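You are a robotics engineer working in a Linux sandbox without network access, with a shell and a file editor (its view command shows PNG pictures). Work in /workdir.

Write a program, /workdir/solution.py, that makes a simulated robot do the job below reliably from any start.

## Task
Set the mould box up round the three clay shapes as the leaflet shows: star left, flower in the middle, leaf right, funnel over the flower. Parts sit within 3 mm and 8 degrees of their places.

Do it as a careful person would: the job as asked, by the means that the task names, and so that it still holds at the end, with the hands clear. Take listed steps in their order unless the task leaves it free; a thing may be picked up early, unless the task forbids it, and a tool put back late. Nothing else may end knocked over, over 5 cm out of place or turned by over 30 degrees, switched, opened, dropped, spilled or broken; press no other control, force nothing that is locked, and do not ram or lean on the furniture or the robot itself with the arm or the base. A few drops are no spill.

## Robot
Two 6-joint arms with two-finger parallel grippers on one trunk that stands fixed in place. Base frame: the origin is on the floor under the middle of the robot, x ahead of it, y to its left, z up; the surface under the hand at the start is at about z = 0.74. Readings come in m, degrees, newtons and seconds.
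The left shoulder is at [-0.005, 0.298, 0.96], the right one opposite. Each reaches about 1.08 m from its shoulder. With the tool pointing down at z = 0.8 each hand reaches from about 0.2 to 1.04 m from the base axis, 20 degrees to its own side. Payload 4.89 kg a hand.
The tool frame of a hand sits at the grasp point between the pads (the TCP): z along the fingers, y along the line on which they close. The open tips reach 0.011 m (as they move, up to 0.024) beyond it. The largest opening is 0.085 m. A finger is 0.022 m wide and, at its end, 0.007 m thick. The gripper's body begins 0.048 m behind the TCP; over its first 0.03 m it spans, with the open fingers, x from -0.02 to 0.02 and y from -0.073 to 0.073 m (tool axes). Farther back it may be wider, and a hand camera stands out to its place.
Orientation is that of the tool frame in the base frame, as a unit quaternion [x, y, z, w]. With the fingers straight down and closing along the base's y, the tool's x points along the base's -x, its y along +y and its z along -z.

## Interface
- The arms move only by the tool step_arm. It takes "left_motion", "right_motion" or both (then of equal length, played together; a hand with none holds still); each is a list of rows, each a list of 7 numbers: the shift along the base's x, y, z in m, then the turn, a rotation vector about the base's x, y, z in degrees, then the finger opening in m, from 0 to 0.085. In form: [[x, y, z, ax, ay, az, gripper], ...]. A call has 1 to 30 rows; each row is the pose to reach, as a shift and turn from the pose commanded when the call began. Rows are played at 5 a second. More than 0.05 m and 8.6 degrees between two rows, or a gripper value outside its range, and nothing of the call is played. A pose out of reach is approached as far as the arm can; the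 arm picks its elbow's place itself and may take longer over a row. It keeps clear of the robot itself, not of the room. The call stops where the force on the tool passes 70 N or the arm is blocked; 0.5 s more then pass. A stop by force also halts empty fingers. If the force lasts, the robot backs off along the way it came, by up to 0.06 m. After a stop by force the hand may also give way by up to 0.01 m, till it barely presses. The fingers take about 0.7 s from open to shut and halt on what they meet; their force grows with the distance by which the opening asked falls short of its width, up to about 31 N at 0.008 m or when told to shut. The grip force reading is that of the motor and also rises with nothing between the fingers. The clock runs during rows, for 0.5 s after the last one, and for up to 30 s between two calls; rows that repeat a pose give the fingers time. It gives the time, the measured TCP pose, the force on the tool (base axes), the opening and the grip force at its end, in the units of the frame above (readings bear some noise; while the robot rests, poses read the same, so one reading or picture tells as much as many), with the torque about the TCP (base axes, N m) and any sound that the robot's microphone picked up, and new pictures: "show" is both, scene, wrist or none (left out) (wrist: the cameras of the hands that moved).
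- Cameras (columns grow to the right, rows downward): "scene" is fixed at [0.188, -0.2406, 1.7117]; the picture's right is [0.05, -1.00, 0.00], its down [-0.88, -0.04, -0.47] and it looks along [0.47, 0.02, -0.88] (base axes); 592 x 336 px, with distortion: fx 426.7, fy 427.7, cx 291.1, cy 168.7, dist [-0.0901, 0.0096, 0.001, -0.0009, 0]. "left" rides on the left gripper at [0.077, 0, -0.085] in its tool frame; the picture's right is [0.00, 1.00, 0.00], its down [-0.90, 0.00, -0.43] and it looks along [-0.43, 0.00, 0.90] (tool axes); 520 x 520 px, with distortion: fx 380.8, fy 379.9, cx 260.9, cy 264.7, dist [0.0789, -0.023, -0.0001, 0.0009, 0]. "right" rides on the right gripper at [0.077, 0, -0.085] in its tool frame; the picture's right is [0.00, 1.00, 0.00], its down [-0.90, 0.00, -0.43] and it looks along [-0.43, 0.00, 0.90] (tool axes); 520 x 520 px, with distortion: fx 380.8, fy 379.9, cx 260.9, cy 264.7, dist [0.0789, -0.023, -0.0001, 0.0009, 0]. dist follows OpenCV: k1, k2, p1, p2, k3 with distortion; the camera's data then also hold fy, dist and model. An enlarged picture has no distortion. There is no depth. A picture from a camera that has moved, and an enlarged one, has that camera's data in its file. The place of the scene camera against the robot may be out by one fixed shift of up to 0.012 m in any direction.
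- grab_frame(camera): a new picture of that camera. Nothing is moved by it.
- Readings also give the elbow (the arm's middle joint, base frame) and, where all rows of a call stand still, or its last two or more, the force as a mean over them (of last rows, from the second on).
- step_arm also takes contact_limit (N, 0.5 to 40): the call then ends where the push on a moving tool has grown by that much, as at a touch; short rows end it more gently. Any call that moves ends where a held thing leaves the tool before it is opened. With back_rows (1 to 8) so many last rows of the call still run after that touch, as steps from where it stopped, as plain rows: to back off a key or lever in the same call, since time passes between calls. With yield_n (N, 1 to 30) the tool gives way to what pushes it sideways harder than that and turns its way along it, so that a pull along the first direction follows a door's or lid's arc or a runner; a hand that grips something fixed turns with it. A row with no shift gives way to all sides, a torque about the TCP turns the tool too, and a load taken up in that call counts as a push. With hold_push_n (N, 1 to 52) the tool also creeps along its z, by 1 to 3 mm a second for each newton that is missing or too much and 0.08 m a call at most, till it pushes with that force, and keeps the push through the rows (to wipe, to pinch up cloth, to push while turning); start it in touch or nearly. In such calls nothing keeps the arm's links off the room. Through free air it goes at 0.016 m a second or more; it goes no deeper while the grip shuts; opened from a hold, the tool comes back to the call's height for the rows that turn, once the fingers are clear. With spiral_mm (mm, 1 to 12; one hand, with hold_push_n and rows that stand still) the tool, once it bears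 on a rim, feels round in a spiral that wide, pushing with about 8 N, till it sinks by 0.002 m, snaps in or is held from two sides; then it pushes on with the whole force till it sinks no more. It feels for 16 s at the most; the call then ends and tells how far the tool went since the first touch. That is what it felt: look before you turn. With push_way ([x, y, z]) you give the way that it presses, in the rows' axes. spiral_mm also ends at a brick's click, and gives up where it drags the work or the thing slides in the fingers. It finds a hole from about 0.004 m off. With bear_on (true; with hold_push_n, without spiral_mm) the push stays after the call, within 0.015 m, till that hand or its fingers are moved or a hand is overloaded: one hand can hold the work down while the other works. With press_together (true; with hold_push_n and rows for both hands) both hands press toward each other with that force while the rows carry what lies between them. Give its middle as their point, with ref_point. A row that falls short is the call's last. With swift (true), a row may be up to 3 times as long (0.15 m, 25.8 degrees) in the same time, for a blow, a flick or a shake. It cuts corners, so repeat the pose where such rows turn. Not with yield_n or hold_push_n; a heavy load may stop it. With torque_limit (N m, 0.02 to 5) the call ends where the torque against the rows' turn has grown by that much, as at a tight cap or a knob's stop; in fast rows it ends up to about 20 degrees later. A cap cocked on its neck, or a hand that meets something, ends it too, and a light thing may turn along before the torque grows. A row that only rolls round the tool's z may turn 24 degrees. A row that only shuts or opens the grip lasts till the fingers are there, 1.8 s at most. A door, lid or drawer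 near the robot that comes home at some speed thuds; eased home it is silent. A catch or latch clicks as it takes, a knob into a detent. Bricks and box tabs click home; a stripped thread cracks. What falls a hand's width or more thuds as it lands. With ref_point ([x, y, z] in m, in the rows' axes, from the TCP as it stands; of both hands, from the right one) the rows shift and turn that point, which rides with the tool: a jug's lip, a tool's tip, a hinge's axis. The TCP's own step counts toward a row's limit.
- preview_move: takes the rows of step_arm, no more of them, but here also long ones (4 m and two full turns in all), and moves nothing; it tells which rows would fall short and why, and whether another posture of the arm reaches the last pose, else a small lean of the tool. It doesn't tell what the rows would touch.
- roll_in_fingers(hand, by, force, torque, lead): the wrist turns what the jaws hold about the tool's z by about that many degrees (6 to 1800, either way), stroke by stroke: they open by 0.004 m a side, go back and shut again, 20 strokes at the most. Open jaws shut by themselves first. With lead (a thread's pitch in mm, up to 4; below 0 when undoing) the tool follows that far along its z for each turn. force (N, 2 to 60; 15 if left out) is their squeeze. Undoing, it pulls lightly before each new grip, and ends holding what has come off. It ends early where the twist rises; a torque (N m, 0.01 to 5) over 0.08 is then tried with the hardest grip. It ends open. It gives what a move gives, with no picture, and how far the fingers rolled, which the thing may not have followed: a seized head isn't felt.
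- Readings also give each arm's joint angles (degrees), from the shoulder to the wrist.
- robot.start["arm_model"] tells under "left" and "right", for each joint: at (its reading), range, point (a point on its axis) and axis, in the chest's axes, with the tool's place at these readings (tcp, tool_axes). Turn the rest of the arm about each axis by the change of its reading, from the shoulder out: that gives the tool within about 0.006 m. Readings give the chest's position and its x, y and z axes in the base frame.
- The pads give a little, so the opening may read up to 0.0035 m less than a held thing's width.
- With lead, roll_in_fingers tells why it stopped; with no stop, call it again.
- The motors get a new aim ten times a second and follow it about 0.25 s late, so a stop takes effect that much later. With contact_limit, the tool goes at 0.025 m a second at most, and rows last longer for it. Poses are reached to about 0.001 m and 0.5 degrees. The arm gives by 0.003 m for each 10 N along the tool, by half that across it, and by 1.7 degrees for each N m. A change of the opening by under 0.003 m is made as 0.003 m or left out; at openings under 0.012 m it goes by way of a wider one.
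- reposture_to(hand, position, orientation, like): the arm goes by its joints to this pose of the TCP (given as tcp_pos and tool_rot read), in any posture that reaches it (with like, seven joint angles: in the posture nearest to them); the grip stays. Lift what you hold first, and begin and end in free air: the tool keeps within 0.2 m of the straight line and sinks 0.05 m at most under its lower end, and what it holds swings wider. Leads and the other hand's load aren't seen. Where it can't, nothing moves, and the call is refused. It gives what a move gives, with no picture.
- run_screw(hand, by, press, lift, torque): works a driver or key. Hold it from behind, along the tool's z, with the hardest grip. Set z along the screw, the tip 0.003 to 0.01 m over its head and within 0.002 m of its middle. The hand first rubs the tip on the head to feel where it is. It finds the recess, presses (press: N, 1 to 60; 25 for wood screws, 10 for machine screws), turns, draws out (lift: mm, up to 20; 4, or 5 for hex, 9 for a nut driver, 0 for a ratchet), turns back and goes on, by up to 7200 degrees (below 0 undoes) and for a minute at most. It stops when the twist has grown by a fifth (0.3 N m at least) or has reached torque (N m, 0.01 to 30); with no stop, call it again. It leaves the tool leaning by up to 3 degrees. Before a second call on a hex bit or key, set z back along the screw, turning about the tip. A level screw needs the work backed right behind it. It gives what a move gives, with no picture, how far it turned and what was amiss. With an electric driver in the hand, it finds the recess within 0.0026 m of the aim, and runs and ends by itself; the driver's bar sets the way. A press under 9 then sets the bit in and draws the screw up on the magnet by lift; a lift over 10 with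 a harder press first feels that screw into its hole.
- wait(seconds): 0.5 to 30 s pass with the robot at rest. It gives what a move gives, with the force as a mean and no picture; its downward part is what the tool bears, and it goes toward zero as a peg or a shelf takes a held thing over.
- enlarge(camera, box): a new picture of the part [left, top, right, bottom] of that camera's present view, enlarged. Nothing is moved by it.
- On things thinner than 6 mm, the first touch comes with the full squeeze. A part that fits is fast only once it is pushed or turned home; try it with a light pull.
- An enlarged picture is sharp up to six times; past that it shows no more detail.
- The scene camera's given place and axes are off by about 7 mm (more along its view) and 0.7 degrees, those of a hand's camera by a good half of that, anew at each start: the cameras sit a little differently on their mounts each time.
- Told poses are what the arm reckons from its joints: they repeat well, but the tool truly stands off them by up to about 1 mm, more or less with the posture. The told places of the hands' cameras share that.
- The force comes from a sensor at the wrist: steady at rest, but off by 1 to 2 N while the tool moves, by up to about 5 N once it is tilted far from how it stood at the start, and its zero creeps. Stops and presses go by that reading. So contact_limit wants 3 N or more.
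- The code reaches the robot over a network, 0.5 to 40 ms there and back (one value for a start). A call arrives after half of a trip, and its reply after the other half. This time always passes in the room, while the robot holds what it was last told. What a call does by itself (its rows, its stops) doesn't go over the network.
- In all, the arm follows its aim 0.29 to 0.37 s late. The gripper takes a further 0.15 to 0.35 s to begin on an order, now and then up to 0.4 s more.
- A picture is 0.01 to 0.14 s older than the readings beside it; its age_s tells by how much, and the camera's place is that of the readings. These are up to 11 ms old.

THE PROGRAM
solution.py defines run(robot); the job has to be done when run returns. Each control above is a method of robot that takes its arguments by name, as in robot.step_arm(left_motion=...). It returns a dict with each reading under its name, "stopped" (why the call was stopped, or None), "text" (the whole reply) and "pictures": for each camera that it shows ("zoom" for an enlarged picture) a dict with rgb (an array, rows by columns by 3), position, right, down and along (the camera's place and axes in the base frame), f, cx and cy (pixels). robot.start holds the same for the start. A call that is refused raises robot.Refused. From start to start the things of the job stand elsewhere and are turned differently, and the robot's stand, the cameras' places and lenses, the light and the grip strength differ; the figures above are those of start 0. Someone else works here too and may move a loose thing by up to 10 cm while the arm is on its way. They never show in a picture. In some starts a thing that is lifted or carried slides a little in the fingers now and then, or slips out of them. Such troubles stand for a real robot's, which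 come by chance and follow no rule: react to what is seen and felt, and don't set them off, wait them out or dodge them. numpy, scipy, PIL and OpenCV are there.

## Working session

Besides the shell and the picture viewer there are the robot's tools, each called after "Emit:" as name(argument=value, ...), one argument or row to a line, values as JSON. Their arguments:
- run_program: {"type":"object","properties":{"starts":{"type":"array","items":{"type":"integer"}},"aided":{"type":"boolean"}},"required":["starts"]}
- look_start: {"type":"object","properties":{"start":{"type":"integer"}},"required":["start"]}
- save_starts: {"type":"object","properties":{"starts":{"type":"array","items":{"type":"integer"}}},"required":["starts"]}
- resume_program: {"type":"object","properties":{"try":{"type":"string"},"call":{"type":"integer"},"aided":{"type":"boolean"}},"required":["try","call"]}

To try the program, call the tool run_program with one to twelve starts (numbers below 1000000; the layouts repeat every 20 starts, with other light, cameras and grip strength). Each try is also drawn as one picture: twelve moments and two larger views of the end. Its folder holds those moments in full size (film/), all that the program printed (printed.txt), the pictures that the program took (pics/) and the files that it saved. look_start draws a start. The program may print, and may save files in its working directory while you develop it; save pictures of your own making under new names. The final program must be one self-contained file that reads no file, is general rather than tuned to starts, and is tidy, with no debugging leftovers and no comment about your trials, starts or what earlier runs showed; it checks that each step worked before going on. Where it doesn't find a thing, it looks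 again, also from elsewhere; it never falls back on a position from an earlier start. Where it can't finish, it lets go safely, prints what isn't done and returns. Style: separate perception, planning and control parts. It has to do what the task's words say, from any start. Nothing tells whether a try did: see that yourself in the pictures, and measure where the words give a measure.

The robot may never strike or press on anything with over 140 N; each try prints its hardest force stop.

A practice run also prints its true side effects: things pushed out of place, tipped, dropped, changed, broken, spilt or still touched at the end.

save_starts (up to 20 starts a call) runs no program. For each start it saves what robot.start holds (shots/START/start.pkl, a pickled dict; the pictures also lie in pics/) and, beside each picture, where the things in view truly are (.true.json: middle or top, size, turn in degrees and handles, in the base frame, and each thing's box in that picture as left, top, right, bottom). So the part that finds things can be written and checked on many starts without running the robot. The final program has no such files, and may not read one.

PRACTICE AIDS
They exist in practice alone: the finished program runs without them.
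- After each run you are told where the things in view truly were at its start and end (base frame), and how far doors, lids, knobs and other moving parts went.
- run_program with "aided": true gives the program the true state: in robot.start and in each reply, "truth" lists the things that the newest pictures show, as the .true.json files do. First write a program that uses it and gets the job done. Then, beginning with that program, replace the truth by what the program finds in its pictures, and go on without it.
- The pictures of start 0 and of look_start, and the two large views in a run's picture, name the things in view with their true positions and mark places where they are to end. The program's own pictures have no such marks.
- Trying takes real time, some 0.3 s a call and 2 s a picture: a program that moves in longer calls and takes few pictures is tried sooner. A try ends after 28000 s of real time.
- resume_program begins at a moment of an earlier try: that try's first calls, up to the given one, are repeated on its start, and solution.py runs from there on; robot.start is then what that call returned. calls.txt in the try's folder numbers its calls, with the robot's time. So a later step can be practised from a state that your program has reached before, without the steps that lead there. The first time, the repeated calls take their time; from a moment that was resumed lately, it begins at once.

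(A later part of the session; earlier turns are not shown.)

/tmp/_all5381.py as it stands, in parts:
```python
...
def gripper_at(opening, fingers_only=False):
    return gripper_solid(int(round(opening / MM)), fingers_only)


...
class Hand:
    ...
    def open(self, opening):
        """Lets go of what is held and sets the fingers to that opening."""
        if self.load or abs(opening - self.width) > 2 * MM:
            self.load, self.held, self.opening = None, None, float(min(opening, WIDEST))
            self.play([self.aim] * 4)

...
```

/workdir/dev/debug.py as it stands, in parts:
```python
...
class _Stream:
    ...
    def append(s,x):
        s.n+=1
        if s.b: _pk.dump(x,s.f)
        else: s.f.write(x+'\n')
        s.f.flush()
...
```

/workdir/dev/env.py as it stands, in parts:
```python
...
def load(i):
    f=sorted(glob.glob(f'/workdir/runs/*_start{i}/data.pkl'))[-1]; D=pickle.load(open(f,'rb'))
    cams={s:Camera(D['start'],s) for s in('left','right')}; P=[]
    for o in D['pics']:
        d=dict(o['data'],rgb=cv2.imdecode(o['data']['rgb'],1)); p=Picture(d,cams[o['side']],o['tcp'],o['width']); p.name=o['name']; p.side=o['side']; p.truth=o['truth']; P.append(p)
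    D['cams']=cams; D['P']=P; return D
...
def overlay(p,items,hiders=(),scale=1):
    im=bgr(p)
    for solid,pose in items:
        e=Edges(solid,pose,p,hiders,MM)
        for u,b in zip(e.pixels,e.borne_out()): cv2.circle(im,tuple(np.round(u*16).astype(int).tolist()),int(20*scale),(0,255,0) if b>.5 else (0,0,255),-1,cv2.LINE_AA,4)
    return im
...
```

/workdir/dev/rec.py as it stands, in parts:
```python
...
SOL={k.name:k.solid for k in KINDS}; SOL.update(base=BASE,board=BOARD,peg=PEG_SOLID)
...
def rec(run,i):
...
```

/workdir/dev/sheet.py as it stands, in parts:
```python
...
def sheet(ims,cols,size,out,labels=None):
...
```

View /workdir/runs/027_start86/film.png

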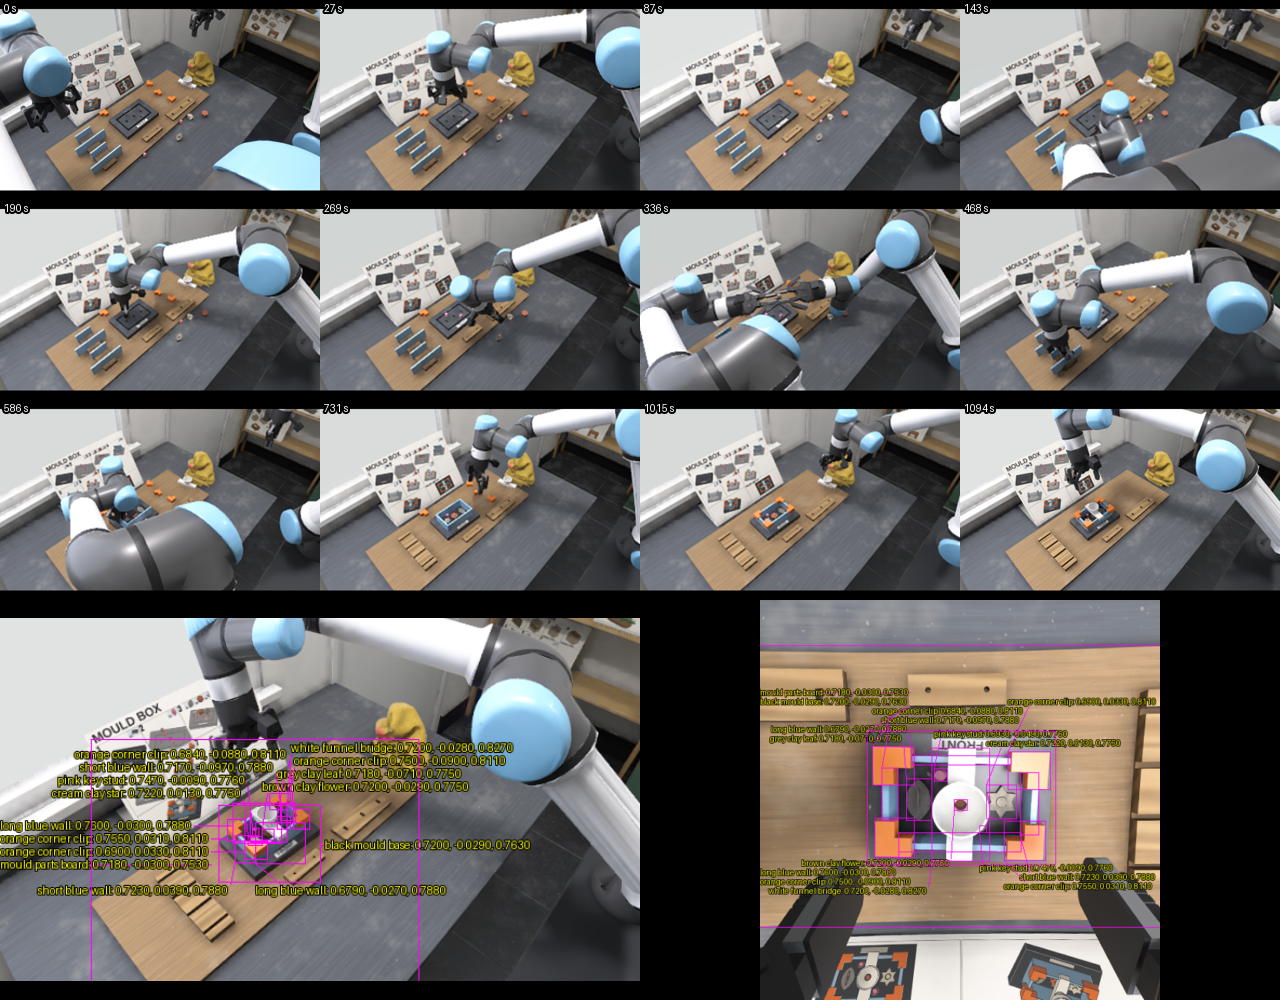

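```bash
cd /workdir; grep -v "   fit\|   search" runs/027_start88/log.txt | sed -n '/shifted in the fingers/,$p' | head -60 | cut -c1-330; ls runs/027_start86 runs/027_start86/film
```

```text
[877s cpu97] TROUBLE in advance/mount/insert/measure_seat the clip has shifted in the fingers too far to be set in
[889s cpu98]   creep  err [-0.11  0.1   0.69] 0.37 F [-1.5 -0.4  1.2] call 409
[893s cpu98] done put_down call 411
[945s cpu104] survey [('long wall', 0, 769, -80, 787, 0), ('short wall', 0, 729, -12, 787, 0), ('long wall', 1, 688, -80, 787, 0), ('short wall', 1, 728, -148, 787, 0), ('stud', 0, 702, -101, 775, 0), ('clip', None, 823, -213, 760, 1), ('clip', 0, 696, -140, 810, 0), ('clip', None, 845, -71, 760, 0), ('flower', 0, 728, -80, 776,
[957s cpu105] measured right clip [482.  -37.4 749.2] [491.  -31.5 740.2] t0.7 y169.2
[957s cpu105] PLAN clip cost 0.3 right->right w 18/18 gripcost 0.2 tilt 1/0 seat 1 tcp [ 0.  21.5 27.4]
[964s cpu106]   creep  err [-0.31  0.05  0.16] 0.09 F [ 0.1 -1.   0. ] call 442
[967s cpu106]   creep  err [ 0.53 -0.09 -0.44] 0.09 F [-0.1 -1.   0. ] call 443
[969s cpu106]  shut 18.0 vs 17.6
[978s cpu106]   creep  err [-0.09 -0.15 -0.04] 0.14 F [-0.9 -0.4 -0.4] call 450
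[981s cpu107]   stop: stopped in row 8 (right hand): the force on the tool changed by as muc
[981s cpu107]   creep TOUCH err [ 0.77 -3.81  9.12] 2.04 F [-0.8 -0.6  0.3] call 453
[983s cpu107]   stop: stopped in row 4 (right hand): the force on the tool changed by as muc
[983s cpu107]   creep TOUCH err [ 0.27 -4.01 23.82] 1.66 F [-0.6 -0.3  0.4] call 454
[986s cpu107]   stop: stopped in row 7 (right hand): the force on the tool changed by as muc
[986s cpu107]   creep TOUCH err [ 0.77 -0.11  5.22] 0.21 F [-0.8 -0.5  1.9] call 456
[986s cpu107] TROUBLE in advance/mount/insert/measure_seat the clip has shifted in the fingers too far to be set in
[986s cpu110] TROUBLE in free_hands/put_down there is no spot to put the clip down on
[1045s cpu118] survey [('long wall', 0, 769, -80, 787, 0), ('short wall', 0, 729, -12, 787, 0), ('long wall', 1, 688, -80, 787, 0), ('short wall', 1, 729, -148, 787, 0), ('stud', 0, 703, -101, 775, 0), ('clip', None, 823, -213, 760, 1), ('clip', 0, 696, -140, 810, 0), ('clip', None, 845, -71, 760, 0), ('flower', 0, 729, -80, 776
[1058s cpu119] measured right clip [761.8 -15.2 823.3] [769.6  -7.7 814.3] t0.4 y178.5
[1058s cpu119] PLAN clip cost 0.5 right->right w 18/18 gripcost 0.2 tilt 0/0 seat 1 tcp [21.5  0.  27.4]
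[1068s cpu119]   creep  err [ 0.11  0.23 -0.18] 0.52 F [-0.5 -0.5 -0.3] call 490
[1070s cpu119]   creep  err [-0.62 -0.24 -0.18] 0.40 F [-0.2 -0.5 -0.5] call 491
[1072s cpu119]  shut 18.0 vs 17.6
[1079s cpu120]   creep  err [0.18 0.12 0.67] 0.40 F [-0.6 -0.6  0.3] call 498
[1081s cpu120]   creep  err [ 0.18  0.26 -0.07] 0.29 F [-0.3 -0.2 -0.1] call 501
[1084s cpu120]   creep  err [-0.32 -0.14  0.53] 0.29 F [-0.6 -0.5  1.6] call 502
[1089s cpu120] done insert call 504
[1089s cpu120] done mount call 506
[1106s cpu122] measured right clip [ 822.8 -212.9  760.9] [ 812.3 -215.3  752. ] t0.8 y-33.0
[1106s cpu122] PLAN clip cost 0.5 right->right w 18/18 gripcost 0.2 tilt 1/0 seat 2 tcp [21.5  0.  27.4]
[1116s cpu122]   creep  err [-0.34 -0.08 -0.53] 0.23 F [ 0.  -0.8 -0.4] call 516
[1118s cpu122]   creep  err [-0.03 -0.05  0.47] 0.23 F [-0.2 -0.5  0.4] call 517
[1120s cpu122]  shut 18.0 vs 17.6
[1134s cpu122]   creep  err [-0.4   0.05 -0.3 ] 0.31 F [ 0.1 -0.4  0.1] call 525
[1136s cpu123]   creep  err [-0.29 -0.4  -0.12] 0.55 F [ 0.1  0.  -0.6] call 528
[1140s cpu123]   creep  err [ 0.21 -0.4  -0.12] 0.18 F [-0.5 -0.5  0.7] call 529
[1144s cpu123] done insert call 531
[1144s cpu123] done mount call 533
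[1152s cpu124] measured right clip [845.2 -71.  761.3] [835.2 -75.2 752.3] t0.7 y-23.2
[1152s cpu125] PLAN clip cost 0.5 right->right w 18/18 gripcost 0.2 tilt 1/0 seat 3 tcp [21.5  0.  27.4]
[1162s cpu125]   creep  err [ 0.13 -0.49  0.05] 0.28 F [-0.2 -0.8 -0.1] call 542
[1164s cpu125]   creep  err [ 0.52 -0.44  0.35] 0.49 F [ 0.3 -0.1  0. ] call 543
[1167s cpu125]  shut 18.0 vs 17.6
[1177s cpu125]   creep  err [-0.16 -0.34 -0.1 ] 0.18 F [-0.6 -0.1 -0.3] call 550
[1179s cpu126]   creep  err [-0.17 -0.09  0.56] 0.27 F [ 0.  -0.5 -0.5] call 553
[1182s cpu126]   creep  err [0.63 0.21 0.26] 0.26 F [-0.7 -0.3  1.1] call 554
[1186s cpu126] done insert call 556
[1186s cpu126] done mount call 558
[1196s cpu127] measured right bridge [ 742.1 -404.3  772.9] [ 742.2 -404.3  751.9] t0.1 y129.2
[1196s cpu128] PLAN bridge cost 0.3 right->right w 46/46 gripcost 0.0 tilt 0/0 seat 0 tcp [ 0.   0.  51.8]
[1209s cpu128]   creep  err [0.38 0.41 0.13] 0.18 F [-0.3 -0.4  0.1] call 568
[1211s cpu128]   creep  err [-0.53 -0.07  0.33] 0.18 F [ 0.2 -0.3 -0.2] call 569
[1213s cpu128]  shut 43.6 vs 46.0
[1233s cpu129]   creep  err [-0.22 -0.37 -0.19] 0.44 F [-0.1 -0.1 -0.9] call 577
[1235s cpu130]   creep  err [0.12 0.2  0.3 ] 0.09 F [-0.5 -0.1 -1. ] call 580
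[1238s cpu130]   creep  err [ 0.42  0.3  -0.1 ] 0.09 F [-0.7 -0.1 -0.9] call 581
[1242s cpu130] done insert call 583
[1242s cpu131] done mount call 585
[1261s cpu134] done final_check call 595
runs/027_start86:
calls.txt
film
film.png
log.txt
pics
pics.pkl
printed.txt
rec.pkl
solution.py

runs/027_start86/film:
00_0s.png
01_27s.png
02_87s.png
03_143s.png
04_190s.png
05_269s.png
06_336s.png
07_468s.png
08_586s.png
09_731s.png
10_1015s.png
11_1094s.png
```

```bash
cd /workdir; python3 - <<'E'
L=open('runs/027_start88/log.txt').read().splitlines()
idx=[i for i,l in enumerate(L) if 'shifted in the fingers' in l]
for i in idx:
    j=max(k for k in range(i) if ' shut ' in L[k])
    prev=None;cnt=0
    for l in L[j:i+1]:
        print(l[:150])
    print('----')
E
sed -n '/def fit_in_hand/,/^def /p;/def fit_nearby/,/^def /p' src/0[56]*.py
```

```text
[867s cpu96]  shut 18.0 vs 17.6
[874s cpu96]    fit 411 clip pics [140] sup 0.87/1.00 n108 d [ 0.1  0.6 -0.1] [ 0.1 -0.2 -0.6]
[874s cpu96]    fit 412 clip pics [140] sup 0.88/1.00 n110 d [ 0.1  1.  -0.4] [ 0.3 -0.4 -0.7]
[874s cpu96]    fit 413 clip pics [140] sup 0.60/1.00 n80 d [-0.2  2.5 -2.4] [ 8.  -0.3 -0.3]
[874s cpu96]    fit 414 clip pics [140] sup 0.39/1.00 n75 d [-0.   5.3 -6.2] [16.3 -0.1 -0.2]
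[874s cpu96]    fit 415 clip pics [140] sup 0.61/1.00 n65 d [-0.  -2.3  1.6] [-6.1 -0.1 -0. ]
[874s cpu96]    fit 416 clip pics [140] sup 0.84/1.00 n53 d [-0.  -1.   0.5] [-1.8 -0.1 -0. ]
[874s cpu96]    fit 417 clip pics [140] sup 0.83/1.00 n54 d [-0.  -0.  -0.4] [ 0.9 -0.1 -0. ]
[874s cpu96]    fit 418 clip pics [140] sup 0.84/1.00 n65 d [-0.   0.6 -0.2] [ 1.1 -0.1 -0.1]
[874s cpu96]    fit 419 clip pics [140] sup 0.84/1.00 n65 d [-0.   0.6  0.8] [ 9.1 -0.1 -0.1]
[874s cpu96]    fit 420 clip pics [140] sup 0.84/1.00 n66 d [-0.   2.6 -1.2] [17.1 -0.1 -0.1]
[874s cpu96]    fit 421 clip pics [140] sup 0.88/1.00 n110 d [ 0.1 -0.  -1.4] [-7.7 -0.3 -0.8]
[874s cpu96]    fit 422 clip pics [140] sup 0.88/1.00 n110 d [ 0.1  1.9 -2.4] [ 0.3 -0.4 -0.7]
[874s cpu96]    fit 423 clip pics [140] sup 0.88/1.00 n110 d [ 0.1  7.6 -8.2] [ 8.1 -0.4 -0.7]
[874s cpu96]    fit 424 clip pics [140] sup 0.66/1.00 n122 d [-0.3  0.6  0.1] [ 1.7 -0.2 -0.1]
[874s cpu96]    fit 425 clip pics [140] sup 0.66/1.00 n123 d [-0.3  2.4 -3.7] [ 9.6 -0.3 -0.2]
[874s cpu96]    fit 426 clip pics [140] sup 0.31/1.00 n126 d [-0.1 -1.3  0.9] [-0.3 -0.5 -3.7]
[874s cpu96]    fit 427 clip pics [140] sup 0.27/1.00 n121 d [ 0.2 -1.2 -0.5] [-3.3  0.5  1.3]
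[874s cpu96]    fit 428 clip pics [140] sup 0.27/1.00 n65 d [-0.1  2.1 -2.5] [-1.6 -0.5 -0.7]
[874s cpu96]    fit 429 clip pics [140] sup 0.46/1.00 n65 d [-0.1  1.1 -2.1] [-0.6  0.1 -0. ]
[874s cpu96]    fit 430 clip pics [140] sup 0.45/1.00 n69 d [-0.1  0.2 -3.7] [ 7.5 -0.7 -0.6]
[874s cpu96]    fit 431 clip pics [140] sup 0.32/1.00 n99 d [-1.  -2.6  1.3] [ 8.  -0.8  7.5]
[874s cpu96]    fit 432 base pics [141] sup 0.82/1.00 n689 d [-0.1 -0.2 -0.1] [-0.   0.   0.2]
[874s cpu97]    fit 433 base pics [141] sup 0.82/1.00 n689 d [-0.1 -0.2 -0.1] [-0.   0.   0.2]
[874s cpu97]    fit 434 long wall pics [141] sup 0.97/1.00 n97 d [ 0.  -0.2 -0. ] [ 0.   0.1 -0.1]
[874s cpu97]    fit 435 short wall pics [141] sup 0.91/1.00 n118 d [ 0.4  0.  -0.1] [ 0.4  0.1 -0. ]
[877s cpu97]   creep  err [-0.43  0.02  0.47] 0.33 F [-0.8 -0.4  0.1] call 405
[877s cpu97]    fit 436 clip pics [142] sup 0.74/1.00 n119 d [-0.3  0.2 -0.3] [ 0.2 -0.2  0.7]
[877s cpu97]    fit 437 clip pics [142] sup 0.75/1.00 n113 d [-0.1  0.3 -0.3] [ 0.3 -0.3  0. ]
[877s cpu97]    fit 438 clip pics [142] sup 0.54/1.00 n88 d [ 0.2  4.9 -5.4] [-2.3  0.   0.9]
[877s cpu97]    fit 439 clip pics [142] sup 0.84/1.00 n65 d [ 0.2 -4.4  5.1] [ 2.  -0.1  0.7]
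[877s cpu97]    fit 440 clip pics [142] sup 0.17/1.00 n67 d [0.2 0.  0.4] [-1.1  0.1  0.8]
[877s cpu97]    fit 441 clip pics [142] sup 0.77/1.00 n51 d [ 0.1 -0.9  0.1] [-0.7 -0.2  0.7]
[877s cpu97]    fit 442 clip pics [142] sup 0.78/1.00 n53 d [ 0.1 -0.8 -0.2] [ 1.  -0.2  0.7]
[877s cpu97]    fit 443 clip pics [142] sup 0.83/1.00 n66 d [-0.1  0.6 -0.8] [ 3.9 -0.1  0.4]
[877s cpu97]    fit 444 clip pics [142] sup 0.56/1.00 n56 d [ 0.1  3.2 -2.7] [11.9  0.1  0.5]
[877s cpu97]    fit 445 clip pics [142] sup 0.80/1.00 n125 d [-0.3 -8.5  7.6] [-10.2  -0.6  -0.5]
[877s cpu97]    fit 446 clip pics [142] sup 0.83/1.00 n134 d [-0.4 -6.4  7.5] [-3.1 -0.8 -1. ]
[877s cpu97]    fit 447 clip pics [142] sup 0.75/1.00 n113 d [-0.1  3.3 -3.3] [ 0.2 -0.3  0.1]
[877s cpu97]    fit 448 clip pics [142] sup 0.75/1.00 n113 d [ -0.2  11.  -12.2] [ 8.1 -0.2  0. ]
[877s cpu97]    fit 449 clip pics [142] sup 0.60/1.00 n123 d [-0.5  2.8 -2.7] [ 1.5 -0.4  0.1]
[877s cpu97]    fit 450 clip pics [142] sup 0.59/1.00 n120 d [-0.3  2.6 -4.5] [9.4 0.1 0.6]
[877s cpu97]    fit 451 clip pics [142] sup 0.39/1.00 n113 d [  0.4   5.5 -12.8] [-6.9 -0.4 -1.3]
[877s cpu97]    fit 452 clip pics [142] sup 0.16/1.00 n125 d [ 0.  -4.1 -8.9] [-28.4  -0.2  -0.9]
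[877s cpu97]    fit 453 clip pics [142] sup 0.87/1.00 n89 d [  0.3   8.4 -18.2] [-11.1  -0.5  -1.2]
[877s cpu97]    fit 454 clip pics [142] sup 0.87/1.00 n89 d [  0.3   9.5 -15.3] [-3.1 -0.5 -1.2]
[877s cpu97]    fit 455 clip pics [142] sup 0.52/1.00 n131 d [ 0.2 -3.4  3.9] [3.2 0.7 1.8]
[877s cpu97]    fit 456 clip pics [142] sup 0.44/1.00 n140 d [-0.1  3.9 -4.5] [-13.5   0.   -0.7]
[877s cpu97]    fit 457 base pics [143] sup 0.76/1.00 n663 d [ 0.1  0.1 -0. ] [-0.   0.   0.1]
[877s cpu97]    fit 458 base pics [143] sup 0.76/1.00 n663 d [ 0.1  0.1 -0. ] [-0.   0.   0.1]
[877s cpu97]    fit 459 long wall pics [143] sup 0.87/1.00 n103 d [ 0.1 -0.   0. ] [ 0.   0.1 -0.1]
[877s cpu97]    fit 460 short wall pics [143] sup 0.58/0.82 n67 d [ 0.5  0.1 -0.1] [0.1 0.  0.1]
[877s cpu97] TROUBLE in advance/mount/insert/measure_seat the clip has shifted in the fingers too far to be set in
----
[969s cpu106]  shut 18.0 vs 17.6
[975s cpu106]    fit 500 clip pics [156] sup 0.98/1.00 n115 d [-0.   0.4 -0.4] [-2.  -0.  -0.2]
[975s cpu106]    fit 501 base pics [157] sup 0.83/1.00 n694 d [0.1 0.3 0.2] [0. 0. 0.]
[975s cpu106]    fit 502 base pics [157] sup 0.83/1.00 n694 d [0.1 0.3 0.2] [0. 0. 0.]
[975s cpu106]    fit 503 long wall pics [157] sup 0.99/1.00 n97 d [ 0.  -0.2 -0. ] [ 0.   0.  -0.1]
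[975s cpu106]    fit 504 short wall pics [157] sup 0.95/1.00 n114 d [ 0.3  0.1 -0.1] [ 0.3  0.  -0. ]
[978s cpu106]   creep  err [-0.09 -0.15 -0.04] 0.14 F [-0.9 -0.4 -0.4] call 450
[978s cpu106]    fit 505 clip pics [158] sup 0.78/1.00 n115 d [ 0.   0.2 -0.4] [-0.3 -0.1 -0. ]
[978s cpu106]    fit 506 clip pics [158] sup 0.78/1.00 n115 d [ 0.1  0.6 -0.7] [-0.1 -0.2 -0.1]
[978s cpu106]    fit 507 clip pics [158] sup 0.67/1.00 n81 d [ 0.   0.8 -0.2] [-3.5  0.   0.1]
[978s cpu106]    fit 508 clip pics [158] sup 0.86/1.00 n65 d [ 0.1 -1.4  0.2] [-1.9  0.2  0.4]
[978s cpu106]    fit 509 clip pics [158] sup 0.86/1.00 n65 d [0.1 0.6 0.2] [6.1 0.2 0.4]
[978s cpu106]    fit 510 clip pics [158] sup 0.80/1.00 n50 d [ 0.1 -0.8 -0.5] [0.9 0.2 0.5]
[978s cpu106]    fit 511 clip pics [158] sup 0.74/1.00 n56 d [ 0.1  1.3 -1.6] [2.2 0.2 0.5]
[978s cpu106]    fit 512 clip pics [158] sup 0.89/1.00 n76 d [ 0.4 -4.9  4.2] [2.9 0.7 1. ]
[978s cpu106]    fit 513 clip pics [158] sup 0.63/1.00 n68 d [ 0.2 -0.8  0.2] [2.1 0.1 0.5]
[978s cpu106]    fit 514 clip pics [158] sup 0.85/1.00 n89 d [ 0.   0.5 -0.4] [-1.   0.2  0.2]
[978s cpu106]    fit 515 clip pics [158] sup 0.96/1.00 n94 d [-0.  -3.7  3.4] [-3.8 -0.  -0.1]
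[978s cpu106]    fit 516 clip pics [158] sup 0.78/1.00 n115 d [ 0.1  1.6 -2.7] [-0.1 -0.2 -0.1]
[978s cpu106]    fit 517 clip pics [158] sup 0.77/1.00 n118 d [ -0.1  12.5 -12.9] [ 7.6 -0.   0.2]
[978s cpu106]    fit 518 clip pics [158] sup 0.60/1.00 n118 d [-0.1  2.9 -3.4] [0.7 0.  0.2]
[978s cpu106]    fit 519 clip pics [158] sup 0.45/1.00 n113 d [-0.1  9.4 -1.1] [25.2 -0.2  0.4]
[978s cpu106]    fit 520 clip pics [158] sup 0.34/1.00 n114 d [-0.  -0.4 -2. ] [ 0.  -0.3 -2. ]
[978s cpu106]    fit 521 clip pics [158] sup 0.29/1.00 n102 d [  0.7 -10.7   9.6] [2.7 1.3 3.8]
[978s cpu106]    fit 522 clip pics [158] sup 0.80/1.00 n90 d [-0.1  1.5 -6.7] [-9.8  1.   0.4]
[978s cpu106]    fit 523 clip pics [158] sup 0.80/1.00 n90 d [-0.1  3.5 -6.5] [-1.8  1.   0.3]
[978s cpu106]    fit 524 clip pics [158] sup 0.40/1.00 n68 d [ 0.  -0.5 -2.4] [9.1 0.4 0.5]
[978s cpu106]    fit 525 clip pics [158] sup 0.35/1.00 n127 d [-0.1 -3.3  0.8] [9.5 0.3 3.9]
[978s cpu106]    fit 526 base pics [159] sup 0.80/1.00 n636 d [-0.3  0.1  0. ] [-0.  0.  0.]
[978s cpu107]    fit 527 base pics [159] sup 0.80/1.00 n638 d [-0.3  0.1  0. ] [-0.  0.  0.]
[978s cpu107]    fit 528 long wall pics [159] sup 0.95/1.00 n94 d [ 0.1 -0.   0. ] [ 0.   0.1 -0.1]
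[978s cpu107]    fit 529 short wall pics [159] sup 0.77/0.96 n81 d [-0.3  0.6 -0. ] [ 1.5 -0.1 -0.2]
[981s cpu107]   stop: stopped in row 8 (right hand): the force on the tool changed by as muc
[981s cpu107]   creep TOUCH err [ 0.77 -3.81  9.12] 2.04 F [-0.8 -0.6  0.3] call 453
[983s cpu107]   stop: stopped in row 4 (right hand): the force on the tool changed by as muc
[983s cpu107]   creep TOUCH err [ 0.27 -4.01 23.82] 1.66 F [-0.6 -0.3  0.4] call 454
[986s cpu107]   stop: stopped in row 7 (right hand): the force on the tool changed by as muc
[986s cpu107]   creep TOUCH err [ 0.77 -0.11  5.22] 0.21 F [-0.8 -0.5  1.9] call 456
[986s cpu107]    fit 530 clip pics [160] sup 0.44/1.00 n98 d [-0.   0.  -0.1] [-0.  -0.   0.1]
[986s cpu107]    fit 531 clip pics [160] sup 0.43/1.00 n102 d [-0.   1.6 -2.8] [-0.9 -0.1  0. ]
[986s cpu107]    fit 532 clip pics [160] sup 0.79/1.00 n80 d [ 0.5 -4.3  4.3] [-0.3  0.   0.5]
[986s cpu107]    fit 533 clip pics [160] sup 0.79/1.00 n80 d [ 0.5 -2.4  3.2] [7.7 0.1 0.5]
[986s cpu107]    fit 534 clip pics [160] sup 0.75/1.00 n81 d [ 0.3 -4.4  3.9] [-10.6   0.3   0.3]
[986s cpu107]    fit 535 clip pics [160] sup 0.34/1.00 n88 d [ 0.5 -3.   3.8] [9.7 0.7 0.9]
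[986s cpu107]    fit 536 clip pics [160] sup 0.74/1.00 n84 d [ 0.2 -2.6  2. ] [-0.5  0.1  0.2]
[986s cpu107]    fit 537 clip pics [160] sup 0.74/1.00 n82 d [-0.2 -1.7  2.7] [ 5.3 -0.4 -0.1]
[986s cpu107]    fit 538 clip pics [160] sup 0.82/1.00 n130 d [ 0.5 -4.   4. ] [-17.5   0.    0.9]
[986s cpu107]    fit 539 clip pics [160] sup 0.82/1.00 n130 d [ 0.5 -4.   4. ] [-9.6  0.1  0.8]
[986s cpu107]    fit 540 clip pics [160] sup 0.82/1.00 n130 d [ 0.5 -1.3  1. ] [-1.7  0.2  0.8]
[986s cpu107]    fit 541 clip pics [160] sup 0.82/1.00 n130 d [ 0.5 -1.3  2. ] [6.3 0.3 0.7]
[986s cpu107]    fit 542 clip pics [160] sup 0.77/1.00 n118 d [ -0.    9.5 -11.7] [ 3.7 -0.3  0.3]
[986s cpu107]    fit 543 clip pics [160] sup 0.68/1.00 n138 d [ 0.4 -1.8  2. ] [4.2 0.8 1.2]
[986s cpu107]    fit 544 clip pics [160] sup 0.57/1.00 n120 d [-0.1  1.6 -2.6] [ 4.8 -0.1  0.2]
[986s cpu107]    fit 545 clip pics [160] sup 0.39/1.00 n128 d [ 0.3  2.5 -3.4] [ 5.1  1.  -0.5]
[986s cpu107]    fit 546 clip pics [160] sup 0.66/1.00 n97 d [ 1.2 -9.   8.4] [-1.   2.5  3.3]
[986s cpu107]    fit 547 clip pics [160] sup 0.29/1.00 n61 d [ 0.1  1.3 -2.9] [-2.9 -0.  -0.1]
[986s cpu107]    fit 548 clip pics [160] sup 0.76/1.00 n74 d [  0.1   5.5 -13.5] [-5.7  0.2 -0.4]
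[986s cpu107]    fit 549 clip pics [160] sup 0.35/1.00 n53 d [ 0.4  0.5 -4.2] [4.9 2.1 0.3]
[986s cpu107]    fit 550 clip pics [160] sup 0.43/1.00 n85 d [ 1.   1.8 -6.8] [12.7  1.5 -2.4]
[986s cpu107]    fit 551 base pics [161] sup 0.77/1.00 n651 d [ 0.3 -0.   0.1] [-0.  0. -0.]
[986s cpu107]    fit 552 base pics [161] sup 0.77/1.00 n651 d [ 0.3 -0.   0.1] [-0.  0. -0.]
[986s cpu107]    fit 553 long wall pics [161] sup 0.91/1.00 n96 d [ 0.1 -0.   0. ] [ 0.   0.1 -0.1]
[986s cpu107]    fit 554 short wall pics [161] sup 0.61/0.65 n53 d [ 0.5  0.8 -0.1] [-1.3  0.  -0. ]
[986s cpu107] TROUBLE in advance/mount/insert/measure_seat the clip has shifted in the fingers too far to be set in
----
def fit_nearby(kind, pose, picture, slack, hiders):
    """The fit of a part that is turned much as in that pose, but may stand a few mm off it."""
    shifts = np.array(list(itertools.product(range(-5, 6), repeat=3))) * MM
    moved = EdgeField(picture, apply(pose, kind.solid.centre), kind.solid.radius).likeliest(kind, pose, shifts)
    unturned = fit_pose(kind.solid, moved, [picture], slack * np.repeat([1, 0.01], 3), hiders, expected=pose).pose
    fits = [fit_pose(kind.solid, start, [picture], slack, hiders, reaches, expected=pose)
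            for start, reaches in ((pose, COARSE_TO_FINE), (unturned, COARSE_TO_FINE[2:]))]
    return max(fits, key=lambda fit: fit.support - pose_gap(kind, fit.pose, pose)[1] / 100)


def fit_in_hand(kind, pose, picture, hiders):
def fit_in_hand(kind, pose, picture, hiders):
    """The fit of a held part, which may have slid and turned between the pads from that pose."""
    solid, axes = kind.solid, picture.tool[:3, :3]
    firm = np.r_[0.8 * MM, 0.4 * MM, 0.6 * MM, np.radians([0.6, 2.5, 2])]
    loose = np.r_[4 * MM, 0.4 * MM, 4 * MM, np.radians([1, 15, 8])]
    fit = fit_pose(solid, pose, [picture], firm, hiders, COARSE_TO_FINE[1:], axes=axes)
    if fit.support > 0.9 * fit.in_sight:
        return fit
    middle = apply(pose, solid.centre)
    edges, starts = EdgeField(picture, middle, solid.radius), [pose]
    slides = np.array([(x, 0, z) for x in range(-14, 15) for z in range(-14, 27)]) * MM @ axes.T
    for angle in range(-72, 73, 8):
        rotation = spin(axes[:, 1], angle) @ pose[:3, :3]
        starts.append(edges.likeliest(kind, rigid(rotation, middle - rotation @ solid.centre), slides))
    slid = best_of(fit_pose(solid, start, [picture], loose, hiders, axes=axes) for start in starts)
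    return slid if slid.support > fit.support + 0.07 else fit
```

```bash
cd /workdir/dev; export PYTHONPATH=.:$PYTHONPATH; cat > v1.py <<'E'
from rec import *
R=rec('027',88); ims=[];lab=[]
for k in (411,436,453,500,505,515,530,540):
    n,pics,p0,p1=R['fits'][k]; p=R['P'][pics[0]]
    ims.append(overlay(p,[(SOL[n],p1)],[(gripper_at(p.opening),p.tool)] if 0 else (),scale=1.3)); lab.append(f'fit{k} p{pics[0]}')
sheet(ims,lab,'a.png',cols=4,size=400) if 0 else None
import inspect; print(inspect.signature(sheet))
pickle.dump((ims,lab),open('/tmp/ims.pkl','wb'))
E
python3 v1.py; cat sheet.py; cat ../src/05_fitting.py
```

```text
(ims, cols, size, out, labels=None)
import cv2,numpy as np,sys
def sheet(ims,cols,size,out,labels=None):
    T=[]
    for k,im in enumerate(ims):
        s=size/max(im.shape[:2]); im=cv2.resize(im,None,fx=s,fy=s,interpolation=cv2.INTER_AREA if s<1 else cv2.INTER_CUBIC)
        t=np.zeros((size,size,3),np.uint8); t[:im.shape[0],:im.shape[1]]=im[:size,:size]
        if labels: cv2.putText(t,str(labels[k]),(3,14),0,0.45,(0,0,0),3); cv2.putText(t,str(labels[k]),(3,14),0,0.45,(0,255,255),1)
        T.append(t)
    while len(T)%cols: T.append(np.zeros_like(T[0]))
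    cv2.imwrite(out,np.vstack([np.hstack(T[i:i+cols]) for i in range(0,len(T),cols)]))
if __name__=='__main__':
    d,cols,size=sys.argv[1],int(sys.argv[2]),int(sys.argv[3]); N=sys.argv[4:]
    sheet([cv2.imread(f'{d}/{n}.png') for n in N],cols,size,'/workdir/dev/a.png',N)
# =============================================================================================
# Perception: fitting the edges of a solid to pictures
# =============================================================================================

FREE = np.r_[[20 * MM] * 3, np.radians([30, 30, 30])]
NEARBY = np.r_[[3 * MM] * 3, np.radians([8, 8, 8])]
LEVEL = np.r_[20 * MM, 20 * MM, 0.2 * MM, np.radians([0.03, 0.03, 20])]
BASE_DRIFT = np.r_[4 * MM, 4 * MM, 0.3 * MM, np.radians([0.03, 0.03, 3])]
COARSE_TO_FINE = np.array([4, 2.5, 1.5, 1, 0.7]) * MM
CLEAR_CONTRAST = 0.07


@dataclass
class Fit:
    pose: np.ndarray
    support: float      # the share of the edges in view that the pictures bear out
    seen: int           # how many edge points are in view
    in_sight: float     # the most support there could be; under 1 where other things hide much of it


def best_of(fits):
    return max(fits, key=lambda fit: fit.support)


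def hidden(points, eye, hiders):
    """Which points the (solid, pose) pairs hide from the eye."""
    covered = np.zeros(len(points), bool)
    if len(points):
        middle = points.mean(0)
        spread, ray = np.linalg.norm(points - middle, axis=1).max(), unit(eye - middle)
        for solid, pose in hiders:
            offset, back = apply(pose, solid.centre) - middle, inverse(pose)
            if np.linalg.norm(offset - ray * max(offset @ ray, 0)) < spread + solid.radius:
                covered |= solid.hides(apply(back, points), apply(back, eye), -0.3 * MM)
    return covered


class Edges:
    """The edge points of a solid that a picture should show, and the contrasts found near them."""

    def __init__(self, solid, pose, picture, hiders, reach):
        camera = picture.pose
        eye = camera[:3, 3]
        index, contour = solid.visible_edges(apply(inverse(pose), eye))
        points = apply(pose, solid.points[index])
        tangents = solid.tangents[index] @ pose[:3, :3].T
        keep = picture.holds(picture.project(points))
        if solid is not OPEN_PADS:
            keep &= ~picture.behind_fingers(points)
        keep &= np.abs(np.sum(tangents * unit(points - eye), 1)) < 0.97
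        self.unhidden_weight = np.where(contour, 1.0, 0.5)[keep].sum()
        keep[keep] = ~hidden(points[keep], eye, hiders)
        self.index, self.points, self.weight = index[keep], points[keep], np.where(contour, 1.0, 0.5)[keep]
        self.pixel = picture.pixel_size(apply(pose, solid.centre))
        self.pixels = picture.project(self.points)
        along = unit(picture.project(self.points + 0.1 * MM * tangents[keep]) - self.pixels)
        normals = np.c_[-along[:, 1], along[:, 0]]
        local = apply(inverse(camera), self.points)
        slope = np.c_[normals, -np.sum(normals * local[:, :2], 1) / local[:, 2]]
        self.gradient = slope @ camera[:3, :3].T * (picture.f * self.pixel / local[:, 2:])
        self.offsets = self.strengths = np.zeros((0, 3))
        if len(self.points):
            self._find_contrasts(picture, along, normals, max(reach / self.pixel, 2.5))

    def _find_contrasts(self, picture, along, normals, reach):
        """Keeps the three best steps in colour along each point's normal."""
        sigma = max(0.8, reach / 9, 0.07 * MM / self.pixel)
        stride = sigma * 0.7
        steps = np.arange(-np.ceil(reach / stride) - 2, np.ceil(reach / stride) + 3) * stride
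        line = self.pixels[:, None] + normals[:, None] * steps[:, None]
        image = picture.blurred(sigma)
        profile = sum(sample(image, line + k * 2 * sigma * along[:, None]) for k in (-1, 0, 1)) / 3
        change = np.linalg.norm(profile[:, 2:] - profile[:, :-2], axis=2)
        before, middle, after = change[:, :-2], change[:, 1:-1], change[:, 2:]
        contrast = middle / (profile[:, 2:-2].mean(2) + 40)
        peaks = np.where((middle >= before) & (middle > after), contrast, 0)
        best = np.argsort(-peaks, axis=1)[:, :3]
        fine = 0.5 * (before - after) / np.minimum(before - 2 * middle + after, -1e-6)
        self.offsets = np.take_along_axis(steps[2:-2] + stride * np.clip(fine, -1, 1), best, 1) * self.pixel
        self.strengths = np.clip(np.take_along_axis(peaks, best, 1) / CLEAR_CONTRAST - 0.25, 0, 1)

    def jacobian(self, pivot):
        return np.c_[self.gradient, np.cross(self.points - pivot, self.gradient)]

    def match(self, moved, spread):
        """The offset of the likeliest contrast for each point and its weight in a fit."""
        spread = max(spread, 0.8 * self.pixel)
        weights = self.strengths / (1 + ((self.offsets - moved[:, None]) / spread) ** 2) ** 2
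        best = weights.argmax(1)[:, None]
        noise = max(0.15 * MM, 0.4 * self.pixel) * np.sqrt(max(1.0, len(moved) / 40))
        return (np.take_along_axis(self.offsets, best, 1)[:, 0],
                np.take_along_axis(weights, best, 1)[:, 0] * self.weight / noise ** 2)

    def borne_out(self):
        tolerance = max(0.45 * MM, 0.9 * self.pixel)
        return np.max(self.strengths * np.exp(-(self.offsets / tolerance) ** 4), 1, initial=0)


def solve_step(edges, jacobians, stiffness, pull, reach):
    """Robust least squares over the edges, with a prior of that stiffness that pulls the step."""
    step = np.zeros(len(pull))
    for spread in reach * np.array([0.9, 0.6, 0.4, 0.3]):
        matrix, vector = stiffness.copy(), stiffness @ pull
        for found, jacobian in zip(edges, jacobians):
            if len(jacobian):
                offsets, weights = found.match(jacobian @ step, spread)
                matrix += jacobian.T @ (jacobian * weights[:, None])
                vector += jacobian.T @ (weights * offsets)
        step = np.linalg.solve(matrix, vector)
    return step


def judge(solid, pose, pictures, hiders=()):
    edges = [Edges(solid, pose, picture, hiders, 1 * MM) for picture in pictures]
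    weights = np.concatenate([found.weight for found in edges])
    borne_out = np.concatenate([found.borne_out() for found in edges])
    expected = max(weights.sum(), 0.5 * sum(found.unhidden_weight for found in edges), 10)
    return Fit(pose, float(weights @ borne_out / expected), len(weights), float(weights.sum() / expected))


def fit_pose(solid, pose, pictures, slack=FREE, hiders=(), reaches=COARSE_TO_FINE, expected=None, axes=None):
    """Moves a solid from a nearby pose onto the edges that the pictures show.

    slack is the doubt about the expected pose, along and about the given axes; hiders are
    (solid, pose) pairs that may be in front of it."""
    expected = pose if expected is None else expected
    frame = np.kron(np.eye(2), np.eye(3) if axes is None else axes)
    stiffness = frame @ np.diag(1 / slack ** 2) @ frame.T
    for reach in reaches:
        edges = [Edges(solid, pose, picture, hiders, reach) for picture in pictures]
        pull = np.r_[expected[:3, 3] - pose[:3, 3], np.radians(turn_between(pose, expected))]
        jacobians = [found.jacobian(pose[:3, 3]) for found in edges]
        pose = nudged(pose, solve_step(edges, jacobians, stiffness, pull, reach))
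    return judge(solid, pose, pictures, hiders)


def fit_mount(camera, base, pictures, whole_view):
    """Moves the camera's mount and the base from nearby poses until the pictures show the base,
    and the whole view shows the open fingers, where they should be. Returns the base's fit."""
    slack = np.r_[[10 * MM] * 3, np.radians([0.02, 0.02, 5]), [5 * MM] * 3, np.radians([0.4] * 3)]
    for reach in np.array([9, 7, 5, 4, 3, 2, 1.5, 1, 1, 1]) * MM:
        edges = [Edges(BASE, base, picture, (), reach) for picture in pictures]
        edges.append(Edges(OPEN_PADS, whole_view.tool, whole_view, (), reach))
        edges[-1].weight *= 3
        jacobians = [np.c_[found.jacobian(base[:3, 3]) * (picture is not whole_view),
                           -found.jacobian(picture.pose[:3, 3]) @ np.kron(np.eye(2), picture.tool[:3, :3])]
                     for found, picture in zip(edges, pictures + [whole_view])]
        pull = np.r_[np.zeros(3), np.cross(base[:3, 2], UP), (camera.told_mount - camera.mount)[:3, 3],
                     np.radians(turn_between(camera.mount, camera.told_mount))]
        step = solve_step(edges, jacobians, np.diag(1 / slack ** 2), pull, reach)
        base, camera.mount = nudged(base, step[:6]), nudged(camera.mount, step[6:])
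    return judge(BASE, base, pictures)


def calibrate(camera, base, pictures, whole_view):
    """Gives the camera the mount that fits best, searching all round the told mount and the base's
    rough pose; returns the base's fit."""
    results, shifts = [], np.diag([5, 5, 5, 12, 12, 0]) * MM
    for shift in np.vstack([shifts, -shifts[:5]]):
        camera.mount = shifted(camera.told_mount, shift[:3])
        fit = fit_mount(camera, shifted(base, shift[3:]), pictures, whole_view)
        results.append((fit.support + 0.5 * judge(OPEN_PADS, whole_view.tool, [whole_view]).support, camera.mount, fit))
    _, camera.mount, fit = max(results, key=lambda result: result[0])
    return fit
```

```bash
cd /workdir/dev; export PYTHONPATH=.:$PYTHONPATH; python3 -c "
import pickle; from sheet import sheet
ims,lab=pickle.load(open('/tmp/ims.pkl','rb')); sheet(ims,4,400,'a.png',lab)"
```

```text
(no output)
```

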